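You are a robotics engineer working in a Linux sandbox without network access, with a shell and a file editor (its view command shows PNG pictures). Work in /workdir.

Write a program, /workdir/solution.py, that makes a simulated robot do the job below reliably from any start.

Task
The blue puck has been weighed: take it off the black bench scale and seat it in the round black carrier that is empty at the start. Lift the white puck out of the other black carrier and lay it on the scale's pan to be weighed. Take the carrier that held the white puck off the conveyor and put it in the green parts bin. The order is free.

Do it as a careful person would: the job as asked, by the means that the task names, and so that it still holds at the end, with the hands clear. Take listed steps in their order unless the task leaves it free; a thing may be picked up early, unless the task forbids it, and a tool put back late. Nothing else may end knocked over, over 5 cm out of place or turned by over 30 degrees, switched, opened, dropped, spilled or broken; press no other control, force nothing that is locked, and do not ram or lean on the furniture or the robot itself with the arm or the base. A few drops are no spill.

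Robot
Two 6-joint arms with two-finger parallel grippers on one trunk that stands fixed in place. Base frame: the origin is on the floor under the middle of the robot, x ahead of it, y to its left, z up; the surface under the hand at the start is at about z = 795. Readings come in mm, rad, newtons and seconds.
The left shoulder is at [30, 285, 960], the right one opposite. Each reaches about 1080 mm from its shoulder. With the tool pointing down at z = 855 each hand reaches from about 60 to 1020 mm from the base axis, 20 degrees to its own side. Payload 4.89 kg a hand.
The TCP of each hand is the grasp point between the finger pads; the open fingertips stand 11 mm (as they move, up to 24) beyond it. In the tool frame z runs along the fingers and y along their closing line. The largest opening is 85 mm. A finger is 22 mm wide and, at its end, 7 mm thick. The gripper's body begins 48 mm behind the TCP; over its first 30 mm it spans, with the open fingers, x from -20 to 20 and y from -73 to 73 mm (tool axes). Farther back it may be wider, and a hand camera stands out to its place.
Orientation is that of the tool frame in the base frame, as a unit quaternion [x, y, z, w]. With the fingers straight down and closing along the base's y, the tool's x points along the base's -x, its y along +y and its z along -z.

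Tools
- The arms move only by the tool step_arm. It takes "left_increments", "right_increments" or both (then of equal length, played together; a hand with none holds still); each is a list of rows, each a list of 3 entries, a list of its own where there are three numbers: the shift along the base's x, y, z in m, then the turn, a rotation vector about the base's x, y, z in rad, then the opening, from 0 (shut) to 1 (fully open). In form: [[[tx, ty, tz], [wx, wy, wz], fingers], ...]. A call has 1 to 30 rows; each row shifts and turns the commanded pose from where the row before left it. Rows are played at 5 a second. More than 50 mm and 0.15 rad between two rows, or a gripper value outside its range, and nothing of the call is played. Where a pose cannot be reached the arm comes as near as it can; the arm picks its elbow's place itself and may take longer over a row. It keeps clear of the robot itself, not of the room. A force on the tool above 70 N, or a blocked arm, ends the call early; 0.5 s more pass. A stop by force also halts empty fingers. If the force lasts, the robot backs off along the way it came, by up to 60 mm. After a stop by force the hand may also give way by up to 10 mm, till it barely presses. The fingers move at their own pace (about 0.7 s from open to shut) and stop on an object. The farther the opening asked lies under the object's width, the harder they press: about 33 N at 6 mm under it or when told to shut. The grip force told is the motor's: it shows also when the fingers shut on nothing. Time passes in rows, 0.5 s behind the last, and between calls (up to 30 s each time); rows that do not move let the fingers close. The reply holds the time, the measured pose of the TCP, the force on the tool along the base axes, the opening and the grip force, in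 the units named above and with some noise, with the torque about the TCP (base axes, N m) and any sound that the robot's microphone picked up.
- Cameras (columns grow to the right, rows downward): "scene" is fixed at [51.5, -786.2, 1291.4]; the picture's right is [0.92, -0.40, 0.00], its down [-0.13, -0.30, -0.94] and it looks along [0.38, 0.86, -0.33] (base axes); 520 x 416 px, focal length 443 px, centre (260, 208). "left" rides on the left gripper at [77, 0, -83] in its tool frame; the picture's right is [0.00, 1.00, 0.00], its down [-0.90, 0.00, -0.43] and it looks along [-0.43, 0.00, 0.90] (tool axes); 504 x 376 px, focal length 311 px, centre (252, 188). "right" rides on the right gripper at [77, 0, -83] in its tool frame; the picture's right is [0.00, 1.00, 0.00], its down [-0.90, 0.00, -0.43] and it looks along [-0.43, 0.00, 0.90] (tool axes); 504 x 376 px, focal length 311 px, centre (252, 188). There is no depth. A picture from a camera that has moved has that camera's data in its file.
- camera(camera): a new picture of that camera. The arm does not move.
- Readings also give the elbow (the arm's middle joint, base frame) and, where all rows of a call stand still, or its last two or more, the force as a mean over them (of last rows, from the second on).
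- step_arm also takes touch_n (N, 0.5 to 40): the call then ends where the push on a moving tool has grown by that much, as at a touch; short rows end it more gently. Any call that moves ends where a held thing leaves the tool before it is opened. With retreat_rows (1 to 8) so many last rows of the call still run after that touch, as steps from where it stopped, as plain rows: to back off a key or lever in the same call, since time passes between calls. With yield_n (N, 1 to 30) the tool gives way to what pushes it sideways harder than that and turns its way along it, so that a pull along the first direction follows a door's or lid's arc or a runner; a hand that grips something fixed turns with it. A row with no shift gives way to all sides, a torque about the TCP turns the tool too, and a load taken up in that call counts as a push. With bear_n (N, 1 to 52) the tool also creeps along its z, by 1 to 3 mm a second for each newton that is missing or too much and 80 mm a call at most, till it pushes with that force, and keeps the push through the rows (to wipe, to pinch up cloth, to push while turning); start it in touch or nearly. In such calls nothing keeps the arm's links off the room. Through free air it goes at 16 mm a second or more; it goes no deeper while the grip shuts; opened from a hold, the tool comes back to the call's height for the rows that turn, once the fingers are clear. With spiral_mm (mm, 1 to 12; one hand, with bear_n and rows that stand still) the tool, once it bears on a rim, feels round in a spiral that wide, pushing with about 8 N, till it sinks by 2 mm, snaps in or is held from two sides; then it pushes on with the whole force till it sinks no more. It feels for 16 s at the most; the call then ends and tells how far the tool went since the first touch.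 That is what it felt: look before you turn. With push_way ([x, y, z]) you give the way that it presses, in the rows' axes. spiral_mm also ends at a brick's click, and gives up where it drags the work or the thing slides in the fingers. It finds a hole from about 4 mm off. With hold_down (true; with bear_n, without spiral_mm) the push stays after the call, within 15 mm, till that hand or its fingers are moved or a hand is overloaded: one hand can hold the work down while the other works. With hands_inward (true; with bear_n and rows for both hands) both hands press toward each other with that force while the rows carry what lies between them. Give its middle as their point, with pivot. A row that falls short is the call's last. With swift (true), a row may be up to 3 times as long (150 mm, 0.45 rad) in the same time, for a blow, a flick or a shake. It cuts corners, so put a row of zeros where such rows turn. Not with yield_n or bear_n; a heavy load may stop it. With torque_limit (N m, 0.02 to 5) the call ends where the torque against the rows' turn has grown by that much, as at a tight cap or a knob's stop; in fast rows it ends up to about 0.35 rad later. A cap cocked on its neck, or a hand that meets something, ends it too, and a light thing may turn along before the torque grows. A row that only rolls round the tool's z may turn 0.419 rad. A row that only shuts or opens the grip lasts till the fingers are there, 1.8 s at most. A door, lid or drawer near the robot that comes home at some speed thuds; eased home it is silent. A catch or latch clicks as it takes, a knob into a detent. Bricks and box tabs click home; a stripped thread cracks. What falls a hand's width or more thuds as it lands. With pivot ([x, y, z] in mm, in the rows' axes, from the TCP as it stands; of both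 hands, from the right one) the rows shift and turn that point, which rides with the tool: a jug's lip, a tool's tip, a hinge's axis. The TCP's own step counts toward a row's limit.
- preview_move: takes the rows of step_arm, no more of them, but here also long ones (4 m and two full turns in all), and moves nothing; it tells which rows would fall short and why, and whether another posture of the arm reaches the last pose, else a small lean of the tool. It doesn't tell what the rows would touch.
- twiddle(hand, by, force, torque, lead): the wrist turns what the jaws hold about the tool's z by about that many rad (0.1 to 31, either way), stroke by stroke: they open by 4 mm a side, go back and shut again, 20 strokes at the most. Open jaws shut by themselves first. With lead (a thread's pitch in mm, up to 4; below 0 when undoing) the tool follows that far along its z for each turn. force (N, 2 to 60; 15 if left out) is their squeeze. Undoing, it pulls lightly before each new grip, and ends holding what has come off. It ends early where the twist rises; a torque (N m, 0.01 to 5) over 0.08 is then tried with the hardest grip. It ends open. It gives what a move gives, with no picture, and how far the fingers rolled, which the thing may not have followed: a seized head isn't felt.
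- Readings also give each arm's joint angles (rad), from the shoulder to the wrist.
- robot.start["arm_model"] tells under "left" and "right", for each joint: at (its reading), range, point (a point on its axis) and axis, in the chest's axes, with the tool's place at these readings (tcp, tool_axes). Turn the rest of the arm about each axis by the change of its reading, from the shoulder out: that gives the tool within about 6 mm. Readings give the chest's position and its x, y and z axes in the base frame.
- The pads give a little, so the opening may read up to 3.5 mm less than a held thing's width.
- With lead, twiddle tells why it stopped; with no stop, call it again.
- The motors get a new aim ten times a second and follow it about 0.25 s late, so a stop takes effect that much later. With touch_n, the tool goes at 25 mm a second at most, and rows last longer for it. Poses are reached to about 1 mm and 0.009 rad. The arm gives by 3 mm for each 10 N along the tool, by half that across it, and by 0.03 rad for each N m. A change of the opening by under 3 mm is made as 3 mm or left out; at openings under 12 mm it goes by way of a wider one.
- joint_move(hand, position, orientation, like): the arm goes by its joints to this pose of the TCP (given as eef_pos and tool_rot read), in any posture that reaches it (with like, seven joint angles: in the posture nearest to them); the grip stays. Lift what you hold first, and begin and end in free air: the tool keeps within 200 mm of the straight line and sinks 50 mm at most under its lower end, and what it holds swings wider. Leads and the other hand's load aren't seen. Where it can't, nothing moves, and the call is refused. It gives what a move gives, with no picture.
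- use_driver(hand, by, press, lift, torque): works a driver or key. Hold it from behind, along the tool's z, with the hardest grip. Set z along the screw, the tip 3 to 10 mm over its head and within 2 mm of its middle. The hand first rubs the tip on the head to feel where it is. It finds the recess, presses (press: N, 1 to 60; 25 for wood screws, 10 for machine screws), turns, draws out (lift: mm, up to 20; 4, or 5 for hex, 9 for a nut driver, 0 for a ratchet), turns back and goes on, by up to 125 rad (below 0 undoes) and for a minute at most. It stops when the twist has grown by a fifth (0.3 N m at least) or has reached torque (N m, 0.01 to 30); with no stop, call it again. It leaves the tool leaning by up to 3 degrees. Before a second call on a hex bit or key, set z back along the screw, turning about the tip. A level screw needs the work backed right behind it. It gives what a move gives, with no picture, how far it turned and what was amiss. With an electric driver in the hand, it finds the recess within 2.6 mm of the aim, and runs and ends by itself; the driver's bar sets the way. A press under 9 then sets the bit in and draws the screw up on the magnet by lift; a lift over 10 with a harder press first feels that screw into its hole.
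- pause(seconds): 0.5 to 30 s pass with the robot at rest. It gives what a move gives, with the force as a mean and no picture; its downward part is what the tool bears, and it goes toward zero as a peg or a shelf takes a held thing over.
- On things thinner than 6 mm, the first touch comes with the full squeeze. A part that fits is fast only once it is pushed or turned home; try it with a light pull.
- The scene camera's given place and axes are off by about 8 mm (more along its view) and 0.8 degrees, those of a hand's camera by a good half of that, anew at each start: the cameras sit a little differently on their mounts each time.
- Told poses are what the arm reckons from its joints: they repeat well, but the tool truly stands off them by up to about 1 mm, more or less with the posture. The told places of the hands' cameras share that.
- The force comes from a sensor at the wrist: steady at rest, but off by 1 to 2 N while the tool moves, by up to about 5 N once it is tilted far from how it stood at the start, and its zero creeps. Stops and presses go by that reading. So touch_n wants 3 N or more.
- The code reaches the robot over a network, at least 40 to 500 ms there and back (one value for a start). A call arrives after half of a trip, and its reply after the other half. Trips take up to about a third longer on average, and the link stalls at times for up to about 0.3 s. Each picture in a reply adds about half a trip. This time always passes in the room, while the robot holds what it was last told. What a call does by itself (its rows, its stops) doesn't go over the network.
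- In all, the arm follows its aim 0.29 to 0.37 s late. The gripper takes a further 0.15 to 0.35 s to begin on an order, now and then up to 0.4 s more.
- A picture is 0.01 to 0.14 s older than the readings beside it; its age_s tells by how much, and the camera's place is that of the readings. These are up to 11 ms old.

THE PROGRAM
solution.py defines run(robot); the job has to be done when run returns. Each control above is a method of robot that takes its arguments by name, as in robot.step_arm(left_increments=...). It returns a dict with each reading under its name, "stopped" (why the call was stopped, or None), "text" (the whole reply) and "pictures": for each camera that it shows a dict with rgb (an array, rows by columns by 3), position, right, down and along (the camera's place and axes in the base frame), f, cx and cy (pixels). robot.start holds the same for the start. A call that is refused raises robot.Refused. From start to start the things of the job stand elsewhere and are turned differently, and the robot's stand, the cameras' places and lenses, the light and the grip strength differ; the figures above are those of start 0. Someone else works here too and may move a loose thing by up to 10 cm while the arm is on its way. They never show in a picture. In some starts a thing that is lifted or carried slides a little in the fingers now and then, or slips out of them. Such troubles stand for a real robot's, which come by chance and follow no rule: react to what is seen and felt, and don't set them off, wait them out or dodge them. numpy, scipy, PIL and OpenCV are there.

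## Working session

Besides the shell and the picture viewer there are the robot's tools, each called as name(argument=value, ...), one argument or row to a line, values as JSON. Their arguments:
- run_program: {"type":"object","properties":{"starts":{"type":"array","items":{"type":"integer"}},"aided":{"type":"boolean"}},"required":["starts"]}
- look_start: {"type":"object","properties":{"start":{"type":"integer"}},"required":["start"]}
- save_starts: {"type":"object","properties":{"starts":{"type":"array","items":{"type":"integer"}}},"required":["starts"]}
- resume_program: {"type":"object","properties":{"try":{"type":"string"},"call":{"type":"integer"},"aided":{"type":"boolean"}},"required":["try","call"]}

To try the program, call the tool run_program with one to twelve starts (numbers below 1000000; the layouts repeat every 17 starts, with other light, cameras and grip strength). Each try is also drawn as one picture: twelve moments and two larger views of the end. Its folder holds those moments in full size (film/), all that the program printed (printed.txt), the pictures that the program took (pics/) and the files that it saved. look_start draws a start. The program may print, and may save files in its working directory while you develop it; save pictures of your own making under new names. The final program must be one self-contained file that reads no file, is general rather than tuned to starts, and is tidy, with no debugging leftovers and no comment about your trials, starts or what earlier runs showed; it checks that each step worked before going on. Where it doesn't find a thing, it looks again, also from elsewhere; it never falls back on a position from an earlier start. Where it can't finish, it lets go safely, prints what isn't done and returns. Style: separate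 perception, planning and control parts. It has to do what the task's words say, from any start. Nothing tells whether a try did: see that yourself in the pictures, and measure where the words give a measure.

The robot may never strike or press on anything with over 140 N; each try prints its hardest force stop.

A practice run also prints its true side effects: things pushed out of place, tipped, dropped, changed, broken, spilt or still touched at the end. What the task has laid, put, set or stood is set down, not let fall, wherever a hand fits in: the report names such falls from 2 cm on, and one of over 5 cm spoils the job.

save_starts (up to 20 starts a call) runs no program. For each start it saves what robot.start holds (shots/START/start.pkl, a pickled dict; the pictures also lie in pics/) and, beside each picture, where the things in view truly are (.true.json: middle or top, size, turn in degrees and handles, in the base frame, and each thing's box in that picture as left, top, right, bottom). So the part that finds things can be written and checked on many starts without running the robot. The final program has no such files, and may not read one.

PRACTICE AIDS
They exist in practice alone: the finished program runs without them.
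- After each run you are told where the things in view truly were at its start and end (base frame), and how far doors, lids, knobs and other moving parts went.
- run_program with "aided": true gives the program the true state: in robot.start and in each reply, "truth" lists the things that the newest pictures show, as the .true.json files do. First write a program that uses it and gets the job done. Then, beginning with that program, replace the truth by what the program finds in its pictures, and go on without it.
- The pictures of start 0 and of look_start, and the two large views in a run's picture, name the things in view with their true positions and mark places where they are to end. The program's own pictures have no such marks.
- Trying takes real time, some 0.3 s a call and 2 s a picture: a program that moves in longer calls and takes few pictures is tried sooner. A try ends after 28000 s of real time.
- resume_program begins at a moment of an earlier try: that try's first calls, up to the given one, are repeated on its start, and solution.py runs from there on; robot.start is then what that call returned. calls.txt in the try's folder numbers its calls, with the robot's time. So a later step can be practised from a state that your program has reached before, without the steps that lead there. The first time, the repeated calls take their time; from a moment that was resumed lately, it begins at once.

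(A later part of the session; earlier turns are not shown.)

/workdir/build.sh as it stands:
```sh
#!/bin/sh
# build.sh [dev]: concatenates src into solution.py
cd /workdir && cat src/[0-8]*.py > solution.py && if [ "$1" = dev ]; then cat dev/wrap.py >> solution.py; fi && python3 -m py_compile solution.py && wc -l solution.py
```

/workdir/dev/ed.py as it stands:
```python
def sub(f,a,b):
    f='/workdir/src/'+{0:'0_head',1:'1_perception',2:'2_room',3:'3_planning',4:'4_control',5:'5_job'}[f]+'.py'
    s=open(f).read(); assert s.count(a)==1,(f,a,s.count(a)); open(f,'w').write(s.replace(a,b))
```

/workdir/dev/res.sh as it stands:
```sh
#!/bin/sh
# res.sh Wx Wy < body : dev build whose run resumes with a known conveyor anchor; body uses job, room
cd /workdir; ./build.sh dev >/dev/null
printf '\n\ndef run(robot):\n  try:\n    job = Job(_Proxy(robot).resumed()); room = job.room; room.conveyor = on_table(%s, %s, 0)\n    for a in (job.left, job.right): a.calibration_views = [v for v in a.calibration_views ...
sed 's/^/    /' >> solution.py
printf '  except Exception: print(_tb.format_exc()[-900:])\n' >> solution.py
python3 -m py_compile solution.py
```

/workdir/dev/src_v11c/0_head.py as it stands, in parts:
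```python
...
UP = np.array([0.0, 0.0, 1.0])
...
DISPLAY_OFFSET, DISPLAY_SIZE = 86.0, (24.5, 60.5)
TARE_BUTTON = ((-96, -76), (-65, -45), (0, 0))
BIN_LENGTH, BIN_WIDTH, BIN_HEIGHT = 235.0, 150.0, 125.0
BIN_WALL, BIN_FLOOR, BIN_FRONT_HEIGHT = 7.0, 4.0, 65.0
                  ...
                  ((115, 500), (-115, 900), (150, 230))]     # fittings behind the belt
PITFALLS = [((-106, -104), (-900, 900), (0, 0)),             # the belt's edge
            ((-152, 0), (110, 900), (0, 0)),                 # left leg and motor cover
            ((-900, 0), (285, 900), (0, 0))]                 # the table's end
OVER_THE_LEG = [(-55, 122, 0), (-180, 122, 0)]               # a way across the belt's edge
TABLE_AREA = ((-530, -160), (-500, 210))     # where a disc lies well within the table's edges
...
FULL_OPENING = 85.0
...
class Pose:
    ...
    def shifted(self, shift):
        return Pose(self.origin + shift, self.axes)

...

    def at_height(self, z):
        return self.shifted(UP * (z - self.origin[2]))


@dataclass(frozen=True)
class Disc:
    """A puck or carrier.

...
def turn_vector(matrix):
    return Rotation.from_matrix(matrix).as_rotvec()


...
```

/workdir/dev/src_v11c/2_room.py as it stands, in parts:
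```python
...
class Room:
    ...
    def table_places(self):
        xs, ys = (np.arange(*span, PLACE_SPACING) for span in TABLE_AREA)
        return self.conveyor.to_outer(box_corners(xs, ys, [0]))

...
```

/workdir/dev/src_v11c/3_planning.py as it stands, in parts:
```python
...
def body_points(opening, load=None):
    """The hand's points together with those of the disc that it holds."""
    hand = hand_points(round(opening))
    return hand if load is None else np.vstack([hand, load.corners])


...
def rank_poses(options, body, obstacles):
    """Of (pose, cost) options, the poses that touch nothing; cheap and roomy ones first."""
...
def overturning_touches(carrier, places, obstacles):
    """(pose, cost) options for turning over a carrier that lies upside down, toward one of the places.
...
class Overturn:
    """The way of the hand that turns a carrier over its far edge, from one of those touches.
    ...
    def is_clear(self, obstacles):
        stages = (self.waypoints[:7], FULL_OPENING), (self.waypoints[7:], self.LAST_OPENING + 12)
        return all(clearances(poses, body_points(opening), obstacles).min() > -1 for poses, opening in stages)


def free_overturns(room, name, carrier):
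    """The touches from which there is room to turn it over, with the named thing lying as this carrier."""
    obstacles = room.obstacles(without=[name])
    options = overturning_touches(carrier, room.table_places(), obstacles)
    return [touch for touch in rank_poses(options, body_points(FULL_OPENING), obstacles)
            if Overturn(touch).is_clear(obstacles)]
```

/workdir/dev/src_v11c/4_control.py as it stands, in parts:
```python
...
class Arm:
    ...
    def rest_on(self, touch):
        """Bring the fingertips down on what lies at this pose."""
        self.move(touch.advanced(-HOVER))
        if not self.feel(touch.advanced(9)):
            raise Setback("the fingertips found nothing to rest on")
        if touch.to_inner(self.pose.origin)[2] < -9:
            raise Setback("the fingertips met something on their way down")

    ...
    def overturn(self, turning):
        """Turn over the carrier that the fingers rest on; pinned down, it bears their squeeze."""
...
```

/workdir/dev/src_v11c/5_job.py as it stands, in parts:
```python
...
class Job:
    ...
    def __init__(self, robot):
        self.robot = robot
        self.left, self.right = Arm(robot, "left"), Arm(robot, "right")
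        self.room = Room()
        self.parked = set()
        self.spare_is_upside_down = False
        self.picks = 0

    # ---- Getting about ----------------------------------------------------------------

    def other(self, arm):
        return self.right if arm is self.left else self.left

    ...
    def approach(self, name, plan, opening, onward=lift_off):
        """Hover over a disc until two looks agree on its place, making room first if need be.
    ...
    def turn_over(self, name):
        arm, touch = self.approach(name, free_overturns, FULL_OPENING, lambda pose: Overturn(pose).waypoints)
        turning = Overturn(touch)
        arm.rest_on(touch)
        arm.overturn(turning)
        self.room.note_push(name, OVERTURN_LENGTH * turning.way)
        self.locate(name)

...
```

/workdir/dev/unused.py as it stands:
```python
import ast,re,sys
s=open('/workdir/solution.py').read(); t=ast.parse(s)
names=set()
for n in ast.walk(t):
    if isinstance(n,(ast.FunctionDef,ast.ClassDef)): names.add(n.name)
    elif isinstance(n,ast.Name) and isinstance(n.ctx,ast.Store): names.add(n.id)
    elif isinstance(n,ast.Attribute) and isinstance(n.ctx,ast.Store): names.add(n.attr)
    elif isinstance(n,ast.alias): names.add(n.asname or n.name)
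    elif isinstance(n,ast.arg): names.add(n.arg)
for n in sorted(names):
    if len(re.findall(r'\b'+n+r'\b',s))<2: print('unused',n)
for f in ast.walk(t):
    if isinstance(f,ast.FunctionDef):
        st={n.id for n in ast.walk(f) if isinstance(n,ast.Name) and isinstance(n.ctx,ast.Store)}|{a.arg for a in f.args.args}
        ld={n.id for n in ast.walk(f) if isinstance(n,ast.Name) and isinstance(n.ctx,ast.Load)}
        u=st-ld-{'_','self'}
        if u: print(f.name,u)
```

```bash
cd /workdir; cat src/1_perception.py
```

```text
# ======================================================================================
# Perception
# ======================================================================================

def camera_pose(picture):
    axes = np.column_stack([picture["right"], picture["down"], picture["along"]])
    return Pose(np.array(picture["position"], float), Rotation.from_matrix(axes).as_matrix())


class View:
    """A hand camera's picture, with the pose of the tool and the camera's place on it."""

    def __init__(self, picture, tool, mount, opening):
        self.picture, self.tool, self.opening = picture, tool, opening
        self.camera = tool @ mount
        self.focal = picture["f"]
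        self.middle = np.array([picture["cx"], picture["cy"]]) - 0.5
        self.rgb = cv2.GaussianBlur(picture["rgb"].astype(np.float32), (0, 0), 0.7)
        self.hidden = np.zeros(self.rgb.shape[:2], np.uint8)
        tip, half = fingertip_reach(opening), opening / 2
        for side in (-1, 1):
            for xs, ys, zs in (((-12, 12), (half - 1, half + 15), (tip - 39, tip + 1)),
                               ((-19, 19), (half - 2, half + 42), (tip - 62, tip - 38))):
                self.hide(tool.to_outer(box_corners(xs, side * np.array(ys), zs)))

    @cached_property
    def brightness(self):
        return self.rgb.mean(axis=2)

    @cached_property
    def darkness(self):
        return -self.rgb[..., 1]

    @cached_property
    def balanced(self):
        """The colours with the camera's cast taken out, as judged from pale, greyish areas."""
        pixels = self.rgb[::4, ::4].reshape(-1, 3)
        low, high = pixels.min(axis=1), pixels.max(axis=1)
        grey = pixels[(low > 60) & (high < 250) & (high - low < 0.2 * high)]
        if len(grey) < 200:
            return self.rgb
        return self.rgb / np.median(grey / grey.mean(axis=1, keepdims=True), axis=0)

    @cached_property
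    def blueness(self):
        return self.balanced[..., 2] - self.balanced[..., 0]

    @cached_property
    def greenness(self):
        red, green, blue = np.moveaxis(self.balanced, 2, 0)
        return (green - np.maximum(red, blue)) / (green + 15)

    def project(self, points, camera=None):
        seen = (camera or self.camera).to_inner(points)
        return self.middle + self.focal * seen[..., :2] / np.maximum(seen[..., 2:], 5.0)

    def pixels_per_mm(self, point):
        return self.focal / np.linalg.norm(point - self.camera.origin)

    def onto_level(self, pixels, z):
        """Where the rays of these pixels meet the level plane at z."""
        slopes = (np.asarray(pixels, float) - self.middle) / self.focal
        rays = np.concatenate([slopes, np.ones_like(slopes[..., :1])], -1) @ self.camera.axes.T
        depth = (self.camera.origin[2] - z) / np.maximum(-rays[..., 2:], 0.5)
        return self.camera.origin + rays * depth

    def hide(self, points):
        """Mark what lies behind the convex body with these corners as not seen."""
        cv2.fillConvexPoly(self.hidden, cv2.convexHull(self.project(points).round().astype(np.int32)), 1)

    def hide_disc(self, disc, margin=1.5):
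        radius, half = disc.kind.radius + margin, disc.kind.height / 2
        self.hide(np.vstack([disc.circle(radius, half), disc.circle(radius, -half)]))

    def frames(self, pixels):
        rows, columns = self.hidden.shape
        return np.all((pixels >= 2) & (pixels <= [columns - 3, rows - 3]), axis=-1)

    def shows(self, pixels):
        return self.frames(pixels) & (sample(self.hidden, pixels) == 0)

    def level_at(self, channel, points):
        """The median of a channel over those of the points that are in view, or NaN."""
        pixels = self.project(points)
        values = sample(getattr(self, channel), pixels)[self.shows(pixels)]
        return float(np.median(values)) if len(values) else np.nan

    def from_above(self, channel, z, cell):
        """The channel's slopes redrawn on the level plane at z, and each cell's place."""
        rows, columns = self.hidden.shape
        corners = self.onto_level([[0, 0], [columns, 0], [0, rows], [columns, rows]], z)
        low, high = corners.min(axis=0), corners.max(axis=0)
        xs, ys = np.meshgrid(np.arange(low[0], high[0], cell), np.arange(low[1], high[1], cell))
        places = np.stack([xs, ys, np.full_like(xs, z)], axis=-1)
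        pixels = self.project(places)
        blur = 0.4 * cell * self.focal / (self.camera.origin[2] - z)
        image = sample(cv2.GaussianBlur(getattr(self, channel), (0, 0), blur), pixels)
        shown = cv2.erode(self.shows(pixels).astype(np.uint8), np.ones((3, 3), np.uint8))
        return soft_slopes(image, blur=0.8) * shown[..., None], places


def sample(image, pixels):
    grid = np.asarray(pixels, np.float32).reshape(len(pixels), -1, 2)
    values = cv2.remap(image, grid, None, cv2.INTER_LINEAR, borderMode=cv2.BORDER_REPLICATE)
    return values.reshape(np.shape(pixels)[:-1])


def soft_slopes(image, blur):
    """The image's gradient, with all clear edges brought to about the same strength."""
    image = cv2.GaussianBlur(image, (0, 0), blur)
    slopes = np.stack([cv2.Sobel(image, -1, 1, 0), cv2.Sobel(image, -1, 0, 1)], axis=-1) / 8
    return slopes / (np.linalg.norm(slopes, axis=-1, keepdims=True) + 2.0)


def edge_slopes(image, pixels, normals, reach):
    """How steeply the image falls along each normal, at half-pixel offsets within reach."""
    offsets = np.arange(-reach - 1, reach + 1.01, 0.5)
    lines = pixels[:, None] + offsets[:, None] * normals[:, None]
    sideways = normals[:, None, ::-1] * [1.5, -1.5]
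    profile = sum(sample(image, lines + k * sideways) for k in (-1, 0, 1)) / 3
    return offsets[1:-1], profile[:, :-2] - profile[:, 2:]


def steepest(offsets, slopes):
    """The offset and steepness of each line's best edge; nearer edges are preferred."""
    nearness = 1 - 0.4 * (offsets / offsets[-1]) ** 2
    peaks = (slopes[:, 1:-1] >= slopes[:, :-2]) & (slopes[:, 1:-1] >= slopes[:, 2:])
    best = np.argmax(np.where(peaks, (slopes * nearness)[:, 1:-1], 0), axis=1) + 1
    rows = np.arange(len(slopes))
    before, top, after = (slopes[rows, best + k] for k in (-1, 0, 1))
    nudge = np.clip(0.5 * (before - after) / np.minimum(before - 2 * top + after, -1e-6), -0.5, 0.5)
    return offsets[best] + 0.5 * nudge, top * peaks[rows, best - 1]


def fit_edges(image, outline, start, spread, reach):
    """Move a model's outline, by up to about reach pixels, onto the edges in an image.

    outline(values) gives the model's pixels, their outward normals and which of them are in
    view; spread says how far each value may be expected to lie from its start.
    Returns the values and the share of the outline in view that lies on an edge.
    """
    start, spread = np.asarray(start, float), np.asarray(spread, float)
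    values, first = start.copy(), max(4.0, round(reach))
    for reach in (first, first, max(3.0, first // 2), 3.0, 2.0, 2.0):
        pixels, normals, shown = outline(values)
        if shown.sum() < 16:
            return values, 0.0
        moved = [outline(values + step)[0] - pixels for step in np.diag(spread * 1e-3)]
        jacobian = np.column_stack([np.sum(m * normals, axis=1)[shown] * 1e3 for m in moved])
        offsets, steepness = steepest(*edge_slopes(image, pixels[shown], normals[shown], reach))
        clear = np.clip(steepness / max(0.5 * np.median(steepness), 2.0), 0, 1) ** 2
        step = np.zeros(len(values))
        for width in (reach, reach / 2, reach / 4, reach / 4):
            weights = clear / (1 + ((offsets - jacobian @ step) / width) ** 2) ** 2
            step = np.linalg.solve(jacobian.T * weights @ jacobian + np.eye(len(values)),
                                   jacobian.T * weights @ offsets - (values - start) / spread)
        values = values + step * spread
    pixels, normals = pixels[shown], normals[shown]
    along = edge_slopes(image, pixels, normals[:, ::-1] * [1, -1], 0.0)[1][:, 1]
    on_edge = np.abs(offsets - jacobian @ step) < 1.0
    return values, float(np.mean(on_edge & (steepness > 1.5) & (np.abs(along) < 0.3 * steepness)))


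def prism_outline(view, top, bottom):
    """Both face loops of a flat body in the picture; shown are the points that bound it."""
    loops = [view.project(top), view.project(bottom)]
    normals = []
    for loop in loops:
        across = unit(np.roll(loop, -1, axis=0) - np.roll(loop, 1, axis=0))[:, ::-1] * [1, -1]
        normals.append(across * np.sign(np.sum(across * (loop - loop.mean(axis=0)))))
    top_bounds = np.sum((loops[0] - loops[1]) * normals[0], axis=1) >= 0
    pixels = np.vstack(loops)
    return pixels, np.vstack(normals), np.concatenate([top_bounds, ~top_bounds]) & view.shows(pixels)


def match_outline(slopes, points, normals):
    """For each cell, how well the slopes around it fall outward across this outline."""
    size = int(np.abs(points).max()) + 2
    kernel = np.zeros((2 * size + 1, 2 * size + 1, 2), np.float32)
    cells = np.round(points).astype(int) + size
    np.add.at(kernel, (cells[:, 1], cells[:, 0]), -normals / len(points))
    return sum(cv2.filter2D(slopes[..., k], -1, kernel[..., k], borderType=cv2.BORDER_CONSTANT)
               for k in (0, 1))


# ---- The camera's true place on the hand ----------------------------------------------

# Edges of an open finger pad, from the middle of its inner tip edge (tool axes, y outward):
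# one end, the other end, and the way in which the picture gets darker.
PAD_EDGES = np.array([
    [(-10.9, 0, -33), (-10.9, 0, -6), (1, 0, 0)],
    [(-6, 0, -0.3), (6, 0, -0.3), (0, 0, -1)],
    [(11, 1.45, -35), (11, 1.45, -6), (0, -1, 0)],
    [(11, 6.6, -35), (11, 6.6, -18), (0, 1, 0)],
    [(11, 2.5, -37.8), (11, 6, -37.8), (0, 0, -1)],
    [(11, 0.5, -3.7), (11, 5, -3.7), (0, 0, -1)],
    [(8, 0, -37.7), (-8, 0, -37.7), (0, 0, -1)],
    [(7, 2.5, -37.8), (7, 6, -37.8), (-1, 0, 0)]])


def calibrate_mount(view, brightness):
    """The camera's place on the tool at which the open finger pads match their picture."""
    told = view.tool.inverse() @ view.camera
    points = np.linspace(PAD_EDGES[:, 0], PAD_EDGES[:, 1], 10, axis=1)
    points = points + [0, view.opening / 2, fingertip_reach(view.opening)]
    points, darker = (np.concatenate([part, part * [1, -1, 1]]) for part in (points, PAD_EDGES[:, 2:]))

    def mount_at(values):
        return Pose(told.origin + values[:3], turn(values[3:]) @ told.axes)

    def outline(values):
        pixels, beside = (view.project(part, mount_at(values)) for part in (points, points + darker))
        across = unit(pixels[:, -1:] - pixels[:, :1])[..., ::-1] * [1, -1]
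        normals = across * np.sign(np.sum(across * (beside - pixels), axis=-1, keepdims=True))
        return pixels.reshape(-1, 2), normals.reshape(-1, 2), view.frames(pixels).ravel()

    slopes, normals = soft_slopes(brightness, blur=2.0), outline(np.zeros(6))[1]
    steps = np.arange(-18, 18.1, 1.5)

    def fit_from(depth):
        shifts = box_corners(steps, steps, [depth])
        pixels = view.project(points.reshape(-1, 3) - shifts[:, None], told)
        scores = -sum(sample(slopes[..., k], pixels) * view.frames(pixels) @ normals[:, k] for k in (0, 1))
        return fit_edges(brightness, outline, [*shifts[np.argmax(scores)], 0, 0, 0],
                         [5, 5, 5, 0.002, 0.002, 0.002], reach=5)

    values, _ = max(map(fit_from, steps), key=lambda fit: fit[1])
    return mount_at(values)


# ---- Pucks and carriers ---------------------------------------------------------------

def disc_outline(view, disc, sunk=0.0):
    """The disc's outline, without the lowest part of its wall up to the height sunk."""
    radius, half = disc.kind.radius - 0.2, disc.kind.height / 2 - 0.5
    return prism_outline(view, disc.circle(radius, half), disc.circle(radius, min(sunk - half, half)))


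def fit_disc(view, guess, slack, tilt_slack=0.003, height_slack=15.0, sunk=0.0):
    """Fit a disc that lies within about slack of the guess to its outline in the picture.

    A glossy or shaded wall may blend with the ground; then the outline of the top fits better.
    """
    def disc_at(values):
        normal = turn_between(UP, guess.normal) @ turn([*values[3:], 0]) @ UP
        return replace(guess, centre=values[:3], normal=normal)

    def fit(sunk):
        values, support = fit_edges(getattr(view, guess.kind.channel),
                                    lambda values: disc_outline(view, disc_at(values), sunk),
                                    [*guess.centre, 0, 0], [15, 15, height_slack, tilt_slack, tilt_slack],
                                    slack * view.pixels_per_mm(guess.centre))
        return replace(disc_at(values), support=support)

    whole = fit(sunk)
    if whole.support > 0.93:
        return whole
    top = fit(guess.kind.height)
    return top if top.support > whole.support + 0.06 else whole


def onto_table(view, disc):
    """The disc that lies flat on the table and shows at the same spot in the picture."""
    centre = view.onto_level(view.project(disc.centre), TABLE_Z + disc.kind.height / 2)
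    return replace(disc, centre=centre, normal=UP)


def fit_lying(view, guess, slack):
    """Fit a disc as lying level, unless it fits clearly better leaning."""
    level = fit_disc(view, replace(guess, normal=UP), slack)
    if level.kind is CARRIER and abs(level.lowest - TABLE_Z) < 6:
        level = onto_table(view, level)
    if level.support > 0.9 and guess.tilt < 0.02:
        return level
    leaning = fit_disc(view, guess if guess.tilt > 0.02 else level, slack, tilt_slack=0.3)
    return leaning if leaning.support > level.support + 0.12 else level


def fit_on_table(view, guess, slack):
    """Fit a disc that is known to lie flat on the table."""
    return fit_disc(view, onto_table(view, guess), slack, height_slack=0.1)


def fit_held(view, expected):
    """The disc between the fingers, which may have slid from where it is expected; or None."""
    best = fit_disc(view, expected, slack=4)
    for sink, sideways in product((5, 10, 0, 15), (0, -6, 6)):
        if best.support > 0.8:
            break
        guess = replace(expected, centre=expected.centre - sink * UP + sideways * view.tool.axes[:, 0])
        best = max(best, fit_disc(view, guess, slack=5, tilt_slack=0.15), key=lambda disc: disc.support)
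    return best if best.support > 0.6 else None


def circle_guesses(view, kind, lowest, highest):
    """Places between two heights where a level circle of the kind's size shows, best first."""
    normals = np.array([heading(a)[:2] for a in np.linspace(0, 2 * np.pi, 200, endpoint=False)])
    cell, found = kind.radius / 12, []
    camera_z = view.camera.origin[2]
    z = lowest + kind.height / 2
    while z < min(highest + kind.height, camera_z - 70):
        slopes, places = view.from_above(kind.channel, z, cell)
        score = match_outline(slopes, normals * kind.radius / cell, normals)
        peaks = (score >= cv2.dilate(score, np.ones((9, 9), np.uint8))) & (score > 0.27)
        found += zip(score[peaks], places[peaks])
        z += 0.05 * (camera_z - z)
    guesses = []
    for _, place in sorted(found, key=lambda item: -item[0]):
        ray = unit(place - view.camera.origin)
        if all(np.linalg.norm(np.cross(other - view.camera.origin, ray)) > 12 for other in guesses):
            guesses.append(place)
    return guesses[:8]


def standing_guesses(view, kind):
    """Discs on their rims on the table whose outlines show in the picture, best first."""
    slopes = soft_slopes(getattr(view, kind.channel), blur=1.5) * (view.hidden == 0)[..., None]
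    shifts = box_corners(*[np.arange(-36, 37, 4)] * 2, [0])[:, :2]
    rows, columns = view.hidden.shape
    found = []
    for middle in product(range(56, columns, 66), range(56, rows, 66)):
        centre = view.onto_level(middle, TABLE_Z + kind.radius)
        matches = []
        for yaw in np.radians(np.arange(0, 180, 15)):
            pixels, normals, shown = disc_outline(view, Disc(kind, centre, heading(yaw)))
            scores = -sum(sample(slopes[..., k], pixels + shifts[:, None]) @ (normals[:, k] * shown)
                          for k in (0, 1)) / 72
            matches.append((scores.max(), *(middle + shifts[np.argmax(scores)]), yaw))
        found.append(max(matches))
    return [Disc(kind, view.onto_level(pixel, TABLE_Z + kind.radius), heading(yaw))
            for score, *pixel, yaw in sorted(found, reverse=True)[:6] if score > 0.3]


def looks_like(view, disc):
    """Whether the disc's upper side has the colour of its kind."""
    radius, half = disc.kind.radius, disc.kind.height / 2
    if disc.kind is CARRIER:
        rim = disc.circle(radius - 4, half)
        around = view.level_at("darkness", disc.circle(radius + 12, -half))
        return view.level_at("darkness", rim) > 0.8 * around and view.level_at("greenness", rim) < 0.15
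    face = np.vstack([disc.circle(radius * share, half) for share in (0.2, 0.5, 0.8)])
    if disc.stands:
        face = np.array(sorted(disc.circle(radius, 0), key=lambda point: -point[2])[:18])
    brightness = view.level_at("brightness", face)
    blue = view.level_at("blueness", face) / (brightness + 10)
    if disc.kind is BLUE_PUCK:
        return blue > 0.4
    if disc.stands:
        pixels, normals, shown = disc_outline(view, disc)
        around = sample(view.brightness, pixels + 5 * normals)[shown]
        return abs(blue) < 0.15 and np.mean(brightness > 1.08 * around) > 0.9
    patchy = any(view.level_at("brightness", part) < 0.6 * brightness for part in np.split(face, 36))
    return abs(blue) < 0.15 and brightness > np.median(view.brightness) and not patchy


def is_convincing(view, disc, least_shown):
    share_shown = disc_outline(view, disc)[2].sum() / 72
    return disc.support > 0.72 and disc.support * share_shown > least_shown and looks_like(view, disc)


def find_discs(view, kind, lowest, highest):
    """All discs of a kind that lie between two heights in the picture, the surest first."""
    discs = []
    for place in circle_guesses(view, kind, lowest, highest):
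        disc = fit_lying(view, Disc(kind, place, UP), slack=7)
        margin = 6 + 0.04 * (view.camera.origin[2] - disc.centre[2])
        if is_convincing(view, disc, least_shown=0.45) and lowest - margin < disc.lowest < highest + margin:
            discs.append(disc)
    discs.sort(key=lambda disc: -disc.support)
    return [disc for i, disc in enumerate(discs)
            if all(flat_distance(disc.centre, other.centre) > kind.radius for other in discs[:i])]


def find_standing(view, kind):
    """All pucks of a kind that stand on their rims on the table."""
    discs = [fit_disc(view, guess, slack=6, tilt_slack=0.2, height_slack=1.0)
             for guess in standing_guesses(view, kind)]
    return [disc for disc in discs if disc.stands and abs(disc.lowest - TABLE_Z) < 5
            and is_convincing(view, disc, least_shown=0.6)]


# ---- The scale ------------------------------------------------------------------------

def rectangle(length, width, count):
    """Points along a rectangle's sides, short of its corners, and their outward normals."""
    outward = np.repeat([heading(side * np.pi / 2) for side in range(4)], count, axis=0)
    along = np.cross(UP, outward) * np.tile(np.linspace(-0.8, 0.8, count), 4)[:, None]
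    return (outward + along) * [length / 2, width / 2, 0], outward


def find_scale(view):
    """The frame of a dark slab with a pale display near its -x end, or None."""
    rim, rim_normals = rectangle(SCALE_LENGTH - 1.5, SCALE_WIDTH - 1, 24)
    display, display_normals = rectangle(*DISPLAY_SIZE, 12)
    display = display - [DISPLAY_OFFSET, 0, 0]
    cell, matches = 5.0, []
    slopes, places = view.from_above("darkness", TABLE_Z + SCALE_HEIGHT, cell)
    for yaw in np.radians(np.arange(0, 360, 4)):
        axes = turn(UP * yaw)[:2]
        score = match_outline(slopes, np.vstack([rim, display]) @ axes.T / cell,
                              np.vstack([rim_normals, -display_normals]) @ axes.T)
        matches.append((score.max(), *places.reshape(-1, 3)[np.argmax(score)][:2], yaw))

    def outline(values):
        top = on_table(*values).shifted(UP * SCALE_HEIGHT)
        body = prism_outline(view, top.to_outer(rim - UP), top.to_outer(rim - 11 * UP))
        pixels, normals, shown = prism_outline(view, *[top.to_outer(display)] * 2)
        return [np.concatenate(pair) for pair in zip(body, (pixels, -normals, shown))]

    score, *start = max(matches)
    values, support = fit_edges(view.darkness, outline, start, [8, 8, 0.05],
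                                8 * view.pixels_per_mm(on_table(*start).origin))
    top = on_table(*values).shifted(UP * SCALE_HEIGHT)
    pale = view.level_at("brightness", top.to_outer(0.8 * display - [0.2 * DISPLAY_OFFSET, 0, 0]))
    dark = view.level_at("brightness", top.to_outer(0.8 * rim))
    return on_table(*values) if score > 0.5 and support > 0.5 and pale > 1.6 * dark else None


# ---- The bin --------------------------------------------------------------------------

def bin_slabs():
    """The bin's floor and walls as x, y and z ranges in its own frame; x points to the low wall."""
    x, y, top = BIN_LENGTH / 2, BIN_WIDTH / 2, BIN_HEIGHT
    return [((-x, x), (-y, y), (0, BIN_FLOOR)),
            ((-x, x), (-y, BIN_WALL - y), (0, top)), ((-x, x), (y - BIN_WALL, y), (0, top)),
            ((-x, BIN_WALL - x), (-y, y), (0, top)), ((x - BIN_WALL, x), (-y, y), (0, BIN_FRONT_HEIGHT))]


def find_bin(view, expected=None):
    """The frame in which the bin best covers the picture's large green patch, or None."""
    contours = cv2.findContours((view.greenness > 0.14).astype(np.uint8), cv2.RETR_EXTERNAL,
                                cv2.CHAIN_APPROX_NONE)[0]
    patch = max(contours, key=cv2.contourArea, default=None)
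    if patch is None or cv2.contourArea(patch) < 4000:
        return None
    seen = view.hidden == 0
    green = cv2.drawContours(np.zeros_like(view.hidden), [patch], -1, 1, -1).astype(bool) & seen
    corners = np.array([box_corners(*slab) for slab in bin_slabs()])

    def mismatch(values):
        drawn = np.zeros_like(view.hidden)
        for slab in view.project(on_table(*values).to_outer(corners)):
            cv2.fillConvexPoly(drawn, cv2.convexHull((slab * 8).astype(np.int32)), 1, shift=3)
        return np.count_nonzero((drawn.view(bool) & seen) ^ green) / green.sum()

    def settle(start, rounds):
        simplex = np.vstack([start, start + np.diag([15, 15, 0.12])])
        return minimize(mismatch, start, method="Nelder-Mead",
                        options={"initial_simplex": simplex, "maxfev": rounds})

    if expected is not None and mismatch([*expected.origin[:2], expected.yaw]) < 0.03:
        return expected
    x, y, _ = view.onto_level(patch[:, 0], TABLE_Z + 0.8 * BIN_HEIGHT).mean(axis=0)
    rough = sorted((settle(np.array([x, y, yaw]), 40) for yaw in np.arange(12) * np.pi / 6),
                   key=lambda fit: fit.fun)
    best = min((settle(fit.x, 100) for fit in rough[:3]), key=lambda fit: fit.fun)
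    return on_table(*best.x) if best.fun < 0.2 else None


def find_leaning(view, frame):
    """Roughly, a carrier whose black shape leans on the outside of the bin's walls; or None."""
    black = np.float32((view.greenness < 0.07) & (view.brightness < 0.65 * np.median(view.brightness)))

    def leaning(tilt, wall_error):
        gap, _, z = Disc(CARRIER, wall_error * heading(0), turn([0, tilt, 0]) @ UP).corners.max(axis=0)
        return [Disc(CARRIER, place + z * UP, outward * np.sin(tilt) + UP * np.cos(tilt)).carried_by(frame)
                for place, outward in zip(*rectangle(BIN_LENGTH + 2 * gap, BIN_WIDTH + 2 * gap, 40))]

    def contrast(disc):
        pixels, normals, shown = disc_outline(view, disc)
        margin = 5 * view.pixels_per_mm(disc.centre) * normals
        return (sample(black, pixels - margin) - sample(black, pixels + margin)) @ shown / 72

    ways = product(np.radians([58, 68, 78]), (-4, 0, 4))
    best = max((disc for way in ways for disc in leaning(*way)), key=contrast)
    return best if contrast(best) > 0.55 else None


def shows_black_in_bin(view, frame):
    """Whether something black, lying or leaning in whatever way, shows in the lower part of the bin."""
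    xs, ys = (np.arange(10 - size / 2, size / 2 - 10, 2) for size in (BIN_LENGTH, BIN_WIDTH))
    pixels = view.project(frame.to_outer(box_corners(xs, ys, [BIN_FRONT_HEIGHT - 10])))
    brightness, greenness = sample(view.brightness, pixels), sample(view.greenness, pixels)
    return np.mean(view.shows(pixels) & (greenness < 0.07) & (brightness < np.median(brightness))) > 0.01
```

```bash
cd /workdir/dev; PYTHONPATH=. python3 - <<'EOF'
from ed import sub
sub(0, '''    def at_height(self, z):
        return self.shifted(UP * (z - self.origin[2]))
''', '''    def at_height(self, z):
        return self.shifted(UP * (z - self.origin[2]))

    def is_like(self, other):
        return (np.linalg.norm(self.origin - other.origin) < 60
                and np.linalg.norm(turn_vector(self.axes @ other.axes.T)) < 0.6)
''')
sub(0, '''TARE_BUTTON = ((-96, -76), (-65, -45), (0, 0))
''', '''TARE_BUTTON = ((-96, -76), (-65, -45), (0, 0))               # x, y and z ranges in the scale's frame
''')
sub(0, '''PITFALLS = [((-106, -104), (-900, 900), (0, 0)),             # the belt's edge
            ((-152, 0), (110, 900), (0, 0)),                 # left leg and motor cover
            ((-900, 0), (285, 900), (0, 0))]                 # the table's end
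''', '''PITFALLS = [((-106, -104), (-900, 900), (0, 0)),             # bad places for a fall: the belt's edge,
            ((-152, 0), (110, 900), (0, 0)),                 # the left leg with the motor cover,
            ((-900, 0), (285, 900), (0, 0))]                 # and the table's end
''')
sub(3, '''def free_overturns(room, name, carrier):
    """The touches from which there is room to turn it over, with the named thing lying as this carrier."""
    obstacles = room.obstacles(without=[name])
    options = overturning_touches(carrier, room.table_places(), obstacles)
    return [touch for touch in rank_poses(options, body_points(FULL_OPENING), obstacles)
            if Overturn(touch).is_clear(obstacles)]
''', '''def free_overturns(failures, room, name, carrier):
    """The touches from which there is room to turn it over, with the named thing lying as this carrier.

    A sort of touch that has failed twice is left out.
    """
    obstacles = room.obstacles(without=[name])
    options = overturning_touches(carrier, room.table_places(), obstacles)
    return [touch for touch in rank_poses(options, body_points(FULL_OPENING), obstacles)
            if sum(map(touch.is_like, failures)) < 2 and Overturn(touch).is_clear(obstacles)]
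''')
sub(5, '''        arm, touch = self.approach(name, free_overturns, FULL_OPENING, lambda pose: Overturn(pose).waypoints)
        turning = Overturn(touch)
        arm.rest_on(touch)
        arm.overturn(turning)
''', '''        arm, touch = self.approach(name, partial(free_overturns, self.failed_touches), FULL_OPENING,
                                   lambda pose: Overturn(pose).waypoints)
        turning = Overturn(touch)
        try:
            arm.rest_on(touch)
            arm.overturn(turning)
        except Setback:
            self.failed_touches.append(touch)
            raise
''')
sub(5, '''        self.spare_is_upside_down = False
        self.picks = 0
''', '''        self.spare_is_upside_down = False
        self.failed_touches = []     # from which the carrier would not turn over
        self.picks = 0
''')
EOF
cd ..; grep -n free_overturns dev/*.py src/*.py | head; dev/res.sh 846 114 < dev/b_78.txt
```

```text
dev/t23.py:8:        if k not in cache: cache[k]=free_overturns(room,SPARE,d)
dev/t24.py:9:    fr=free_overturns(room,SPARE,d)
dev/t25.py:8:    for shift,place,poses in islice(ways_out(d,P,obs,partial(free_overturns,room,SPARE)),32):
src/3_planning.py:412:def free_overturns(failures, room, name, carrier):
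src/5_job.py:227:        arm, touch = self.approach(name, partial(free_overturns, self.failed_touches), FULL_OPENING,
```

resume_program(
  try="078_start10",
  call=383,
  aided=true,
)

```text
start 10: the program ran to its end; ended at 789 s after 187 calls; force stops 0; side effects: none; picture: runs/081_start10/film.png
truly, at the start (base frame, mm): puck middle [538.0, -135.0, 822.0], turned -90.0 degrees; carrier top [458.0, -299.0, 803.0], turned -67.0 degrees; puck middle [846.0, 114.0, 963.0], turned -90.0 degrees; bench scale pan top [538.0, -135.0, 813.0], turned -90.0 degrees; puck carrier middle [846.0, 114.0, 952.0], turned -90.0 degrees; bench scale tare button middle [434.0, -190.0, 814.0], slid to -0.0 (shut 0.0, open 2.0); puck carrier middle [458.0, -299.0, 801.0], turned -67.0 degrees; bench scale middle [520.0, -135.0, 804.0], turned -90.0 degrees; start button middle [739.0, -355.0, 874.0], slid to -0.0 (shut 0.0, open 4.0); parts bin middle [356.0, 312.0, 857.0], turned -134.0 degrees; stop button middle [739.0, -417.0, 874.0], slid to -0.0 (shut 0.0, open 4.0)
truly, at the end (base frame, mm): puck middle [457.0, -298.0, 812.0], turned -93.0 degrees; carrier top [458.0, -299.0, 803.0], turned -67.0 degrees; puck middle [538.0, -138.0, 822.0], turned -89.0 degrees; bench scale pan top [538.0, -135.0, 813.0], turned -90.0 degrees; puck carrier middle [360.0, 316.0, 805.0], turned -10.0 degrees; good bin top [356.0, 312.0, 799.0], turned -134.0 degrees; parts bin middle [356.0, 312.0, 857.0], turned -134.0 degrees; start button middle [739.0, -355.0, 874.0], slid to -0.0 (shut 0.0, open 4.0); puck carrier middle [458.0, -299.0, 801.0], turned -67.0 degrees
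truly, parts that move: bench scale tare button slides from 0 (shut) to 2 (open) mm: -0 at the start, -0 to -0 on the way, -0 at the end; start button slides from 0 (shut) to 4 (open) mm: -0 at the start, -0 to -0 on the way, -0 at the end; stop button slides from 0 (shut) to 4 (open) mm: -0 at the start, -0 to -0 on the way, -0 at the end
Setback: the fingers met something on their way down to the conveyor's carrier.
Setback: the carrier did not rise with the fingers.
Setback: the fingers met something on their way down to the conveyor's carrier.
Setback: the carrier did not rise with the fingers.
Setback: the fingers met something on their way down to the conveyor's carrier.
True
```

```bash
cd /workdir; cp -r src dev/src_v11d; ./build.sh; python3 dev/unused.py; awk 'length>110' src/*.py; grep -n -i "truth\|pickle\|open(\|debug\|start [0-9]\|trial" solution.py
```

```text
1901 solution.py
unused __matmul__
unused run
```

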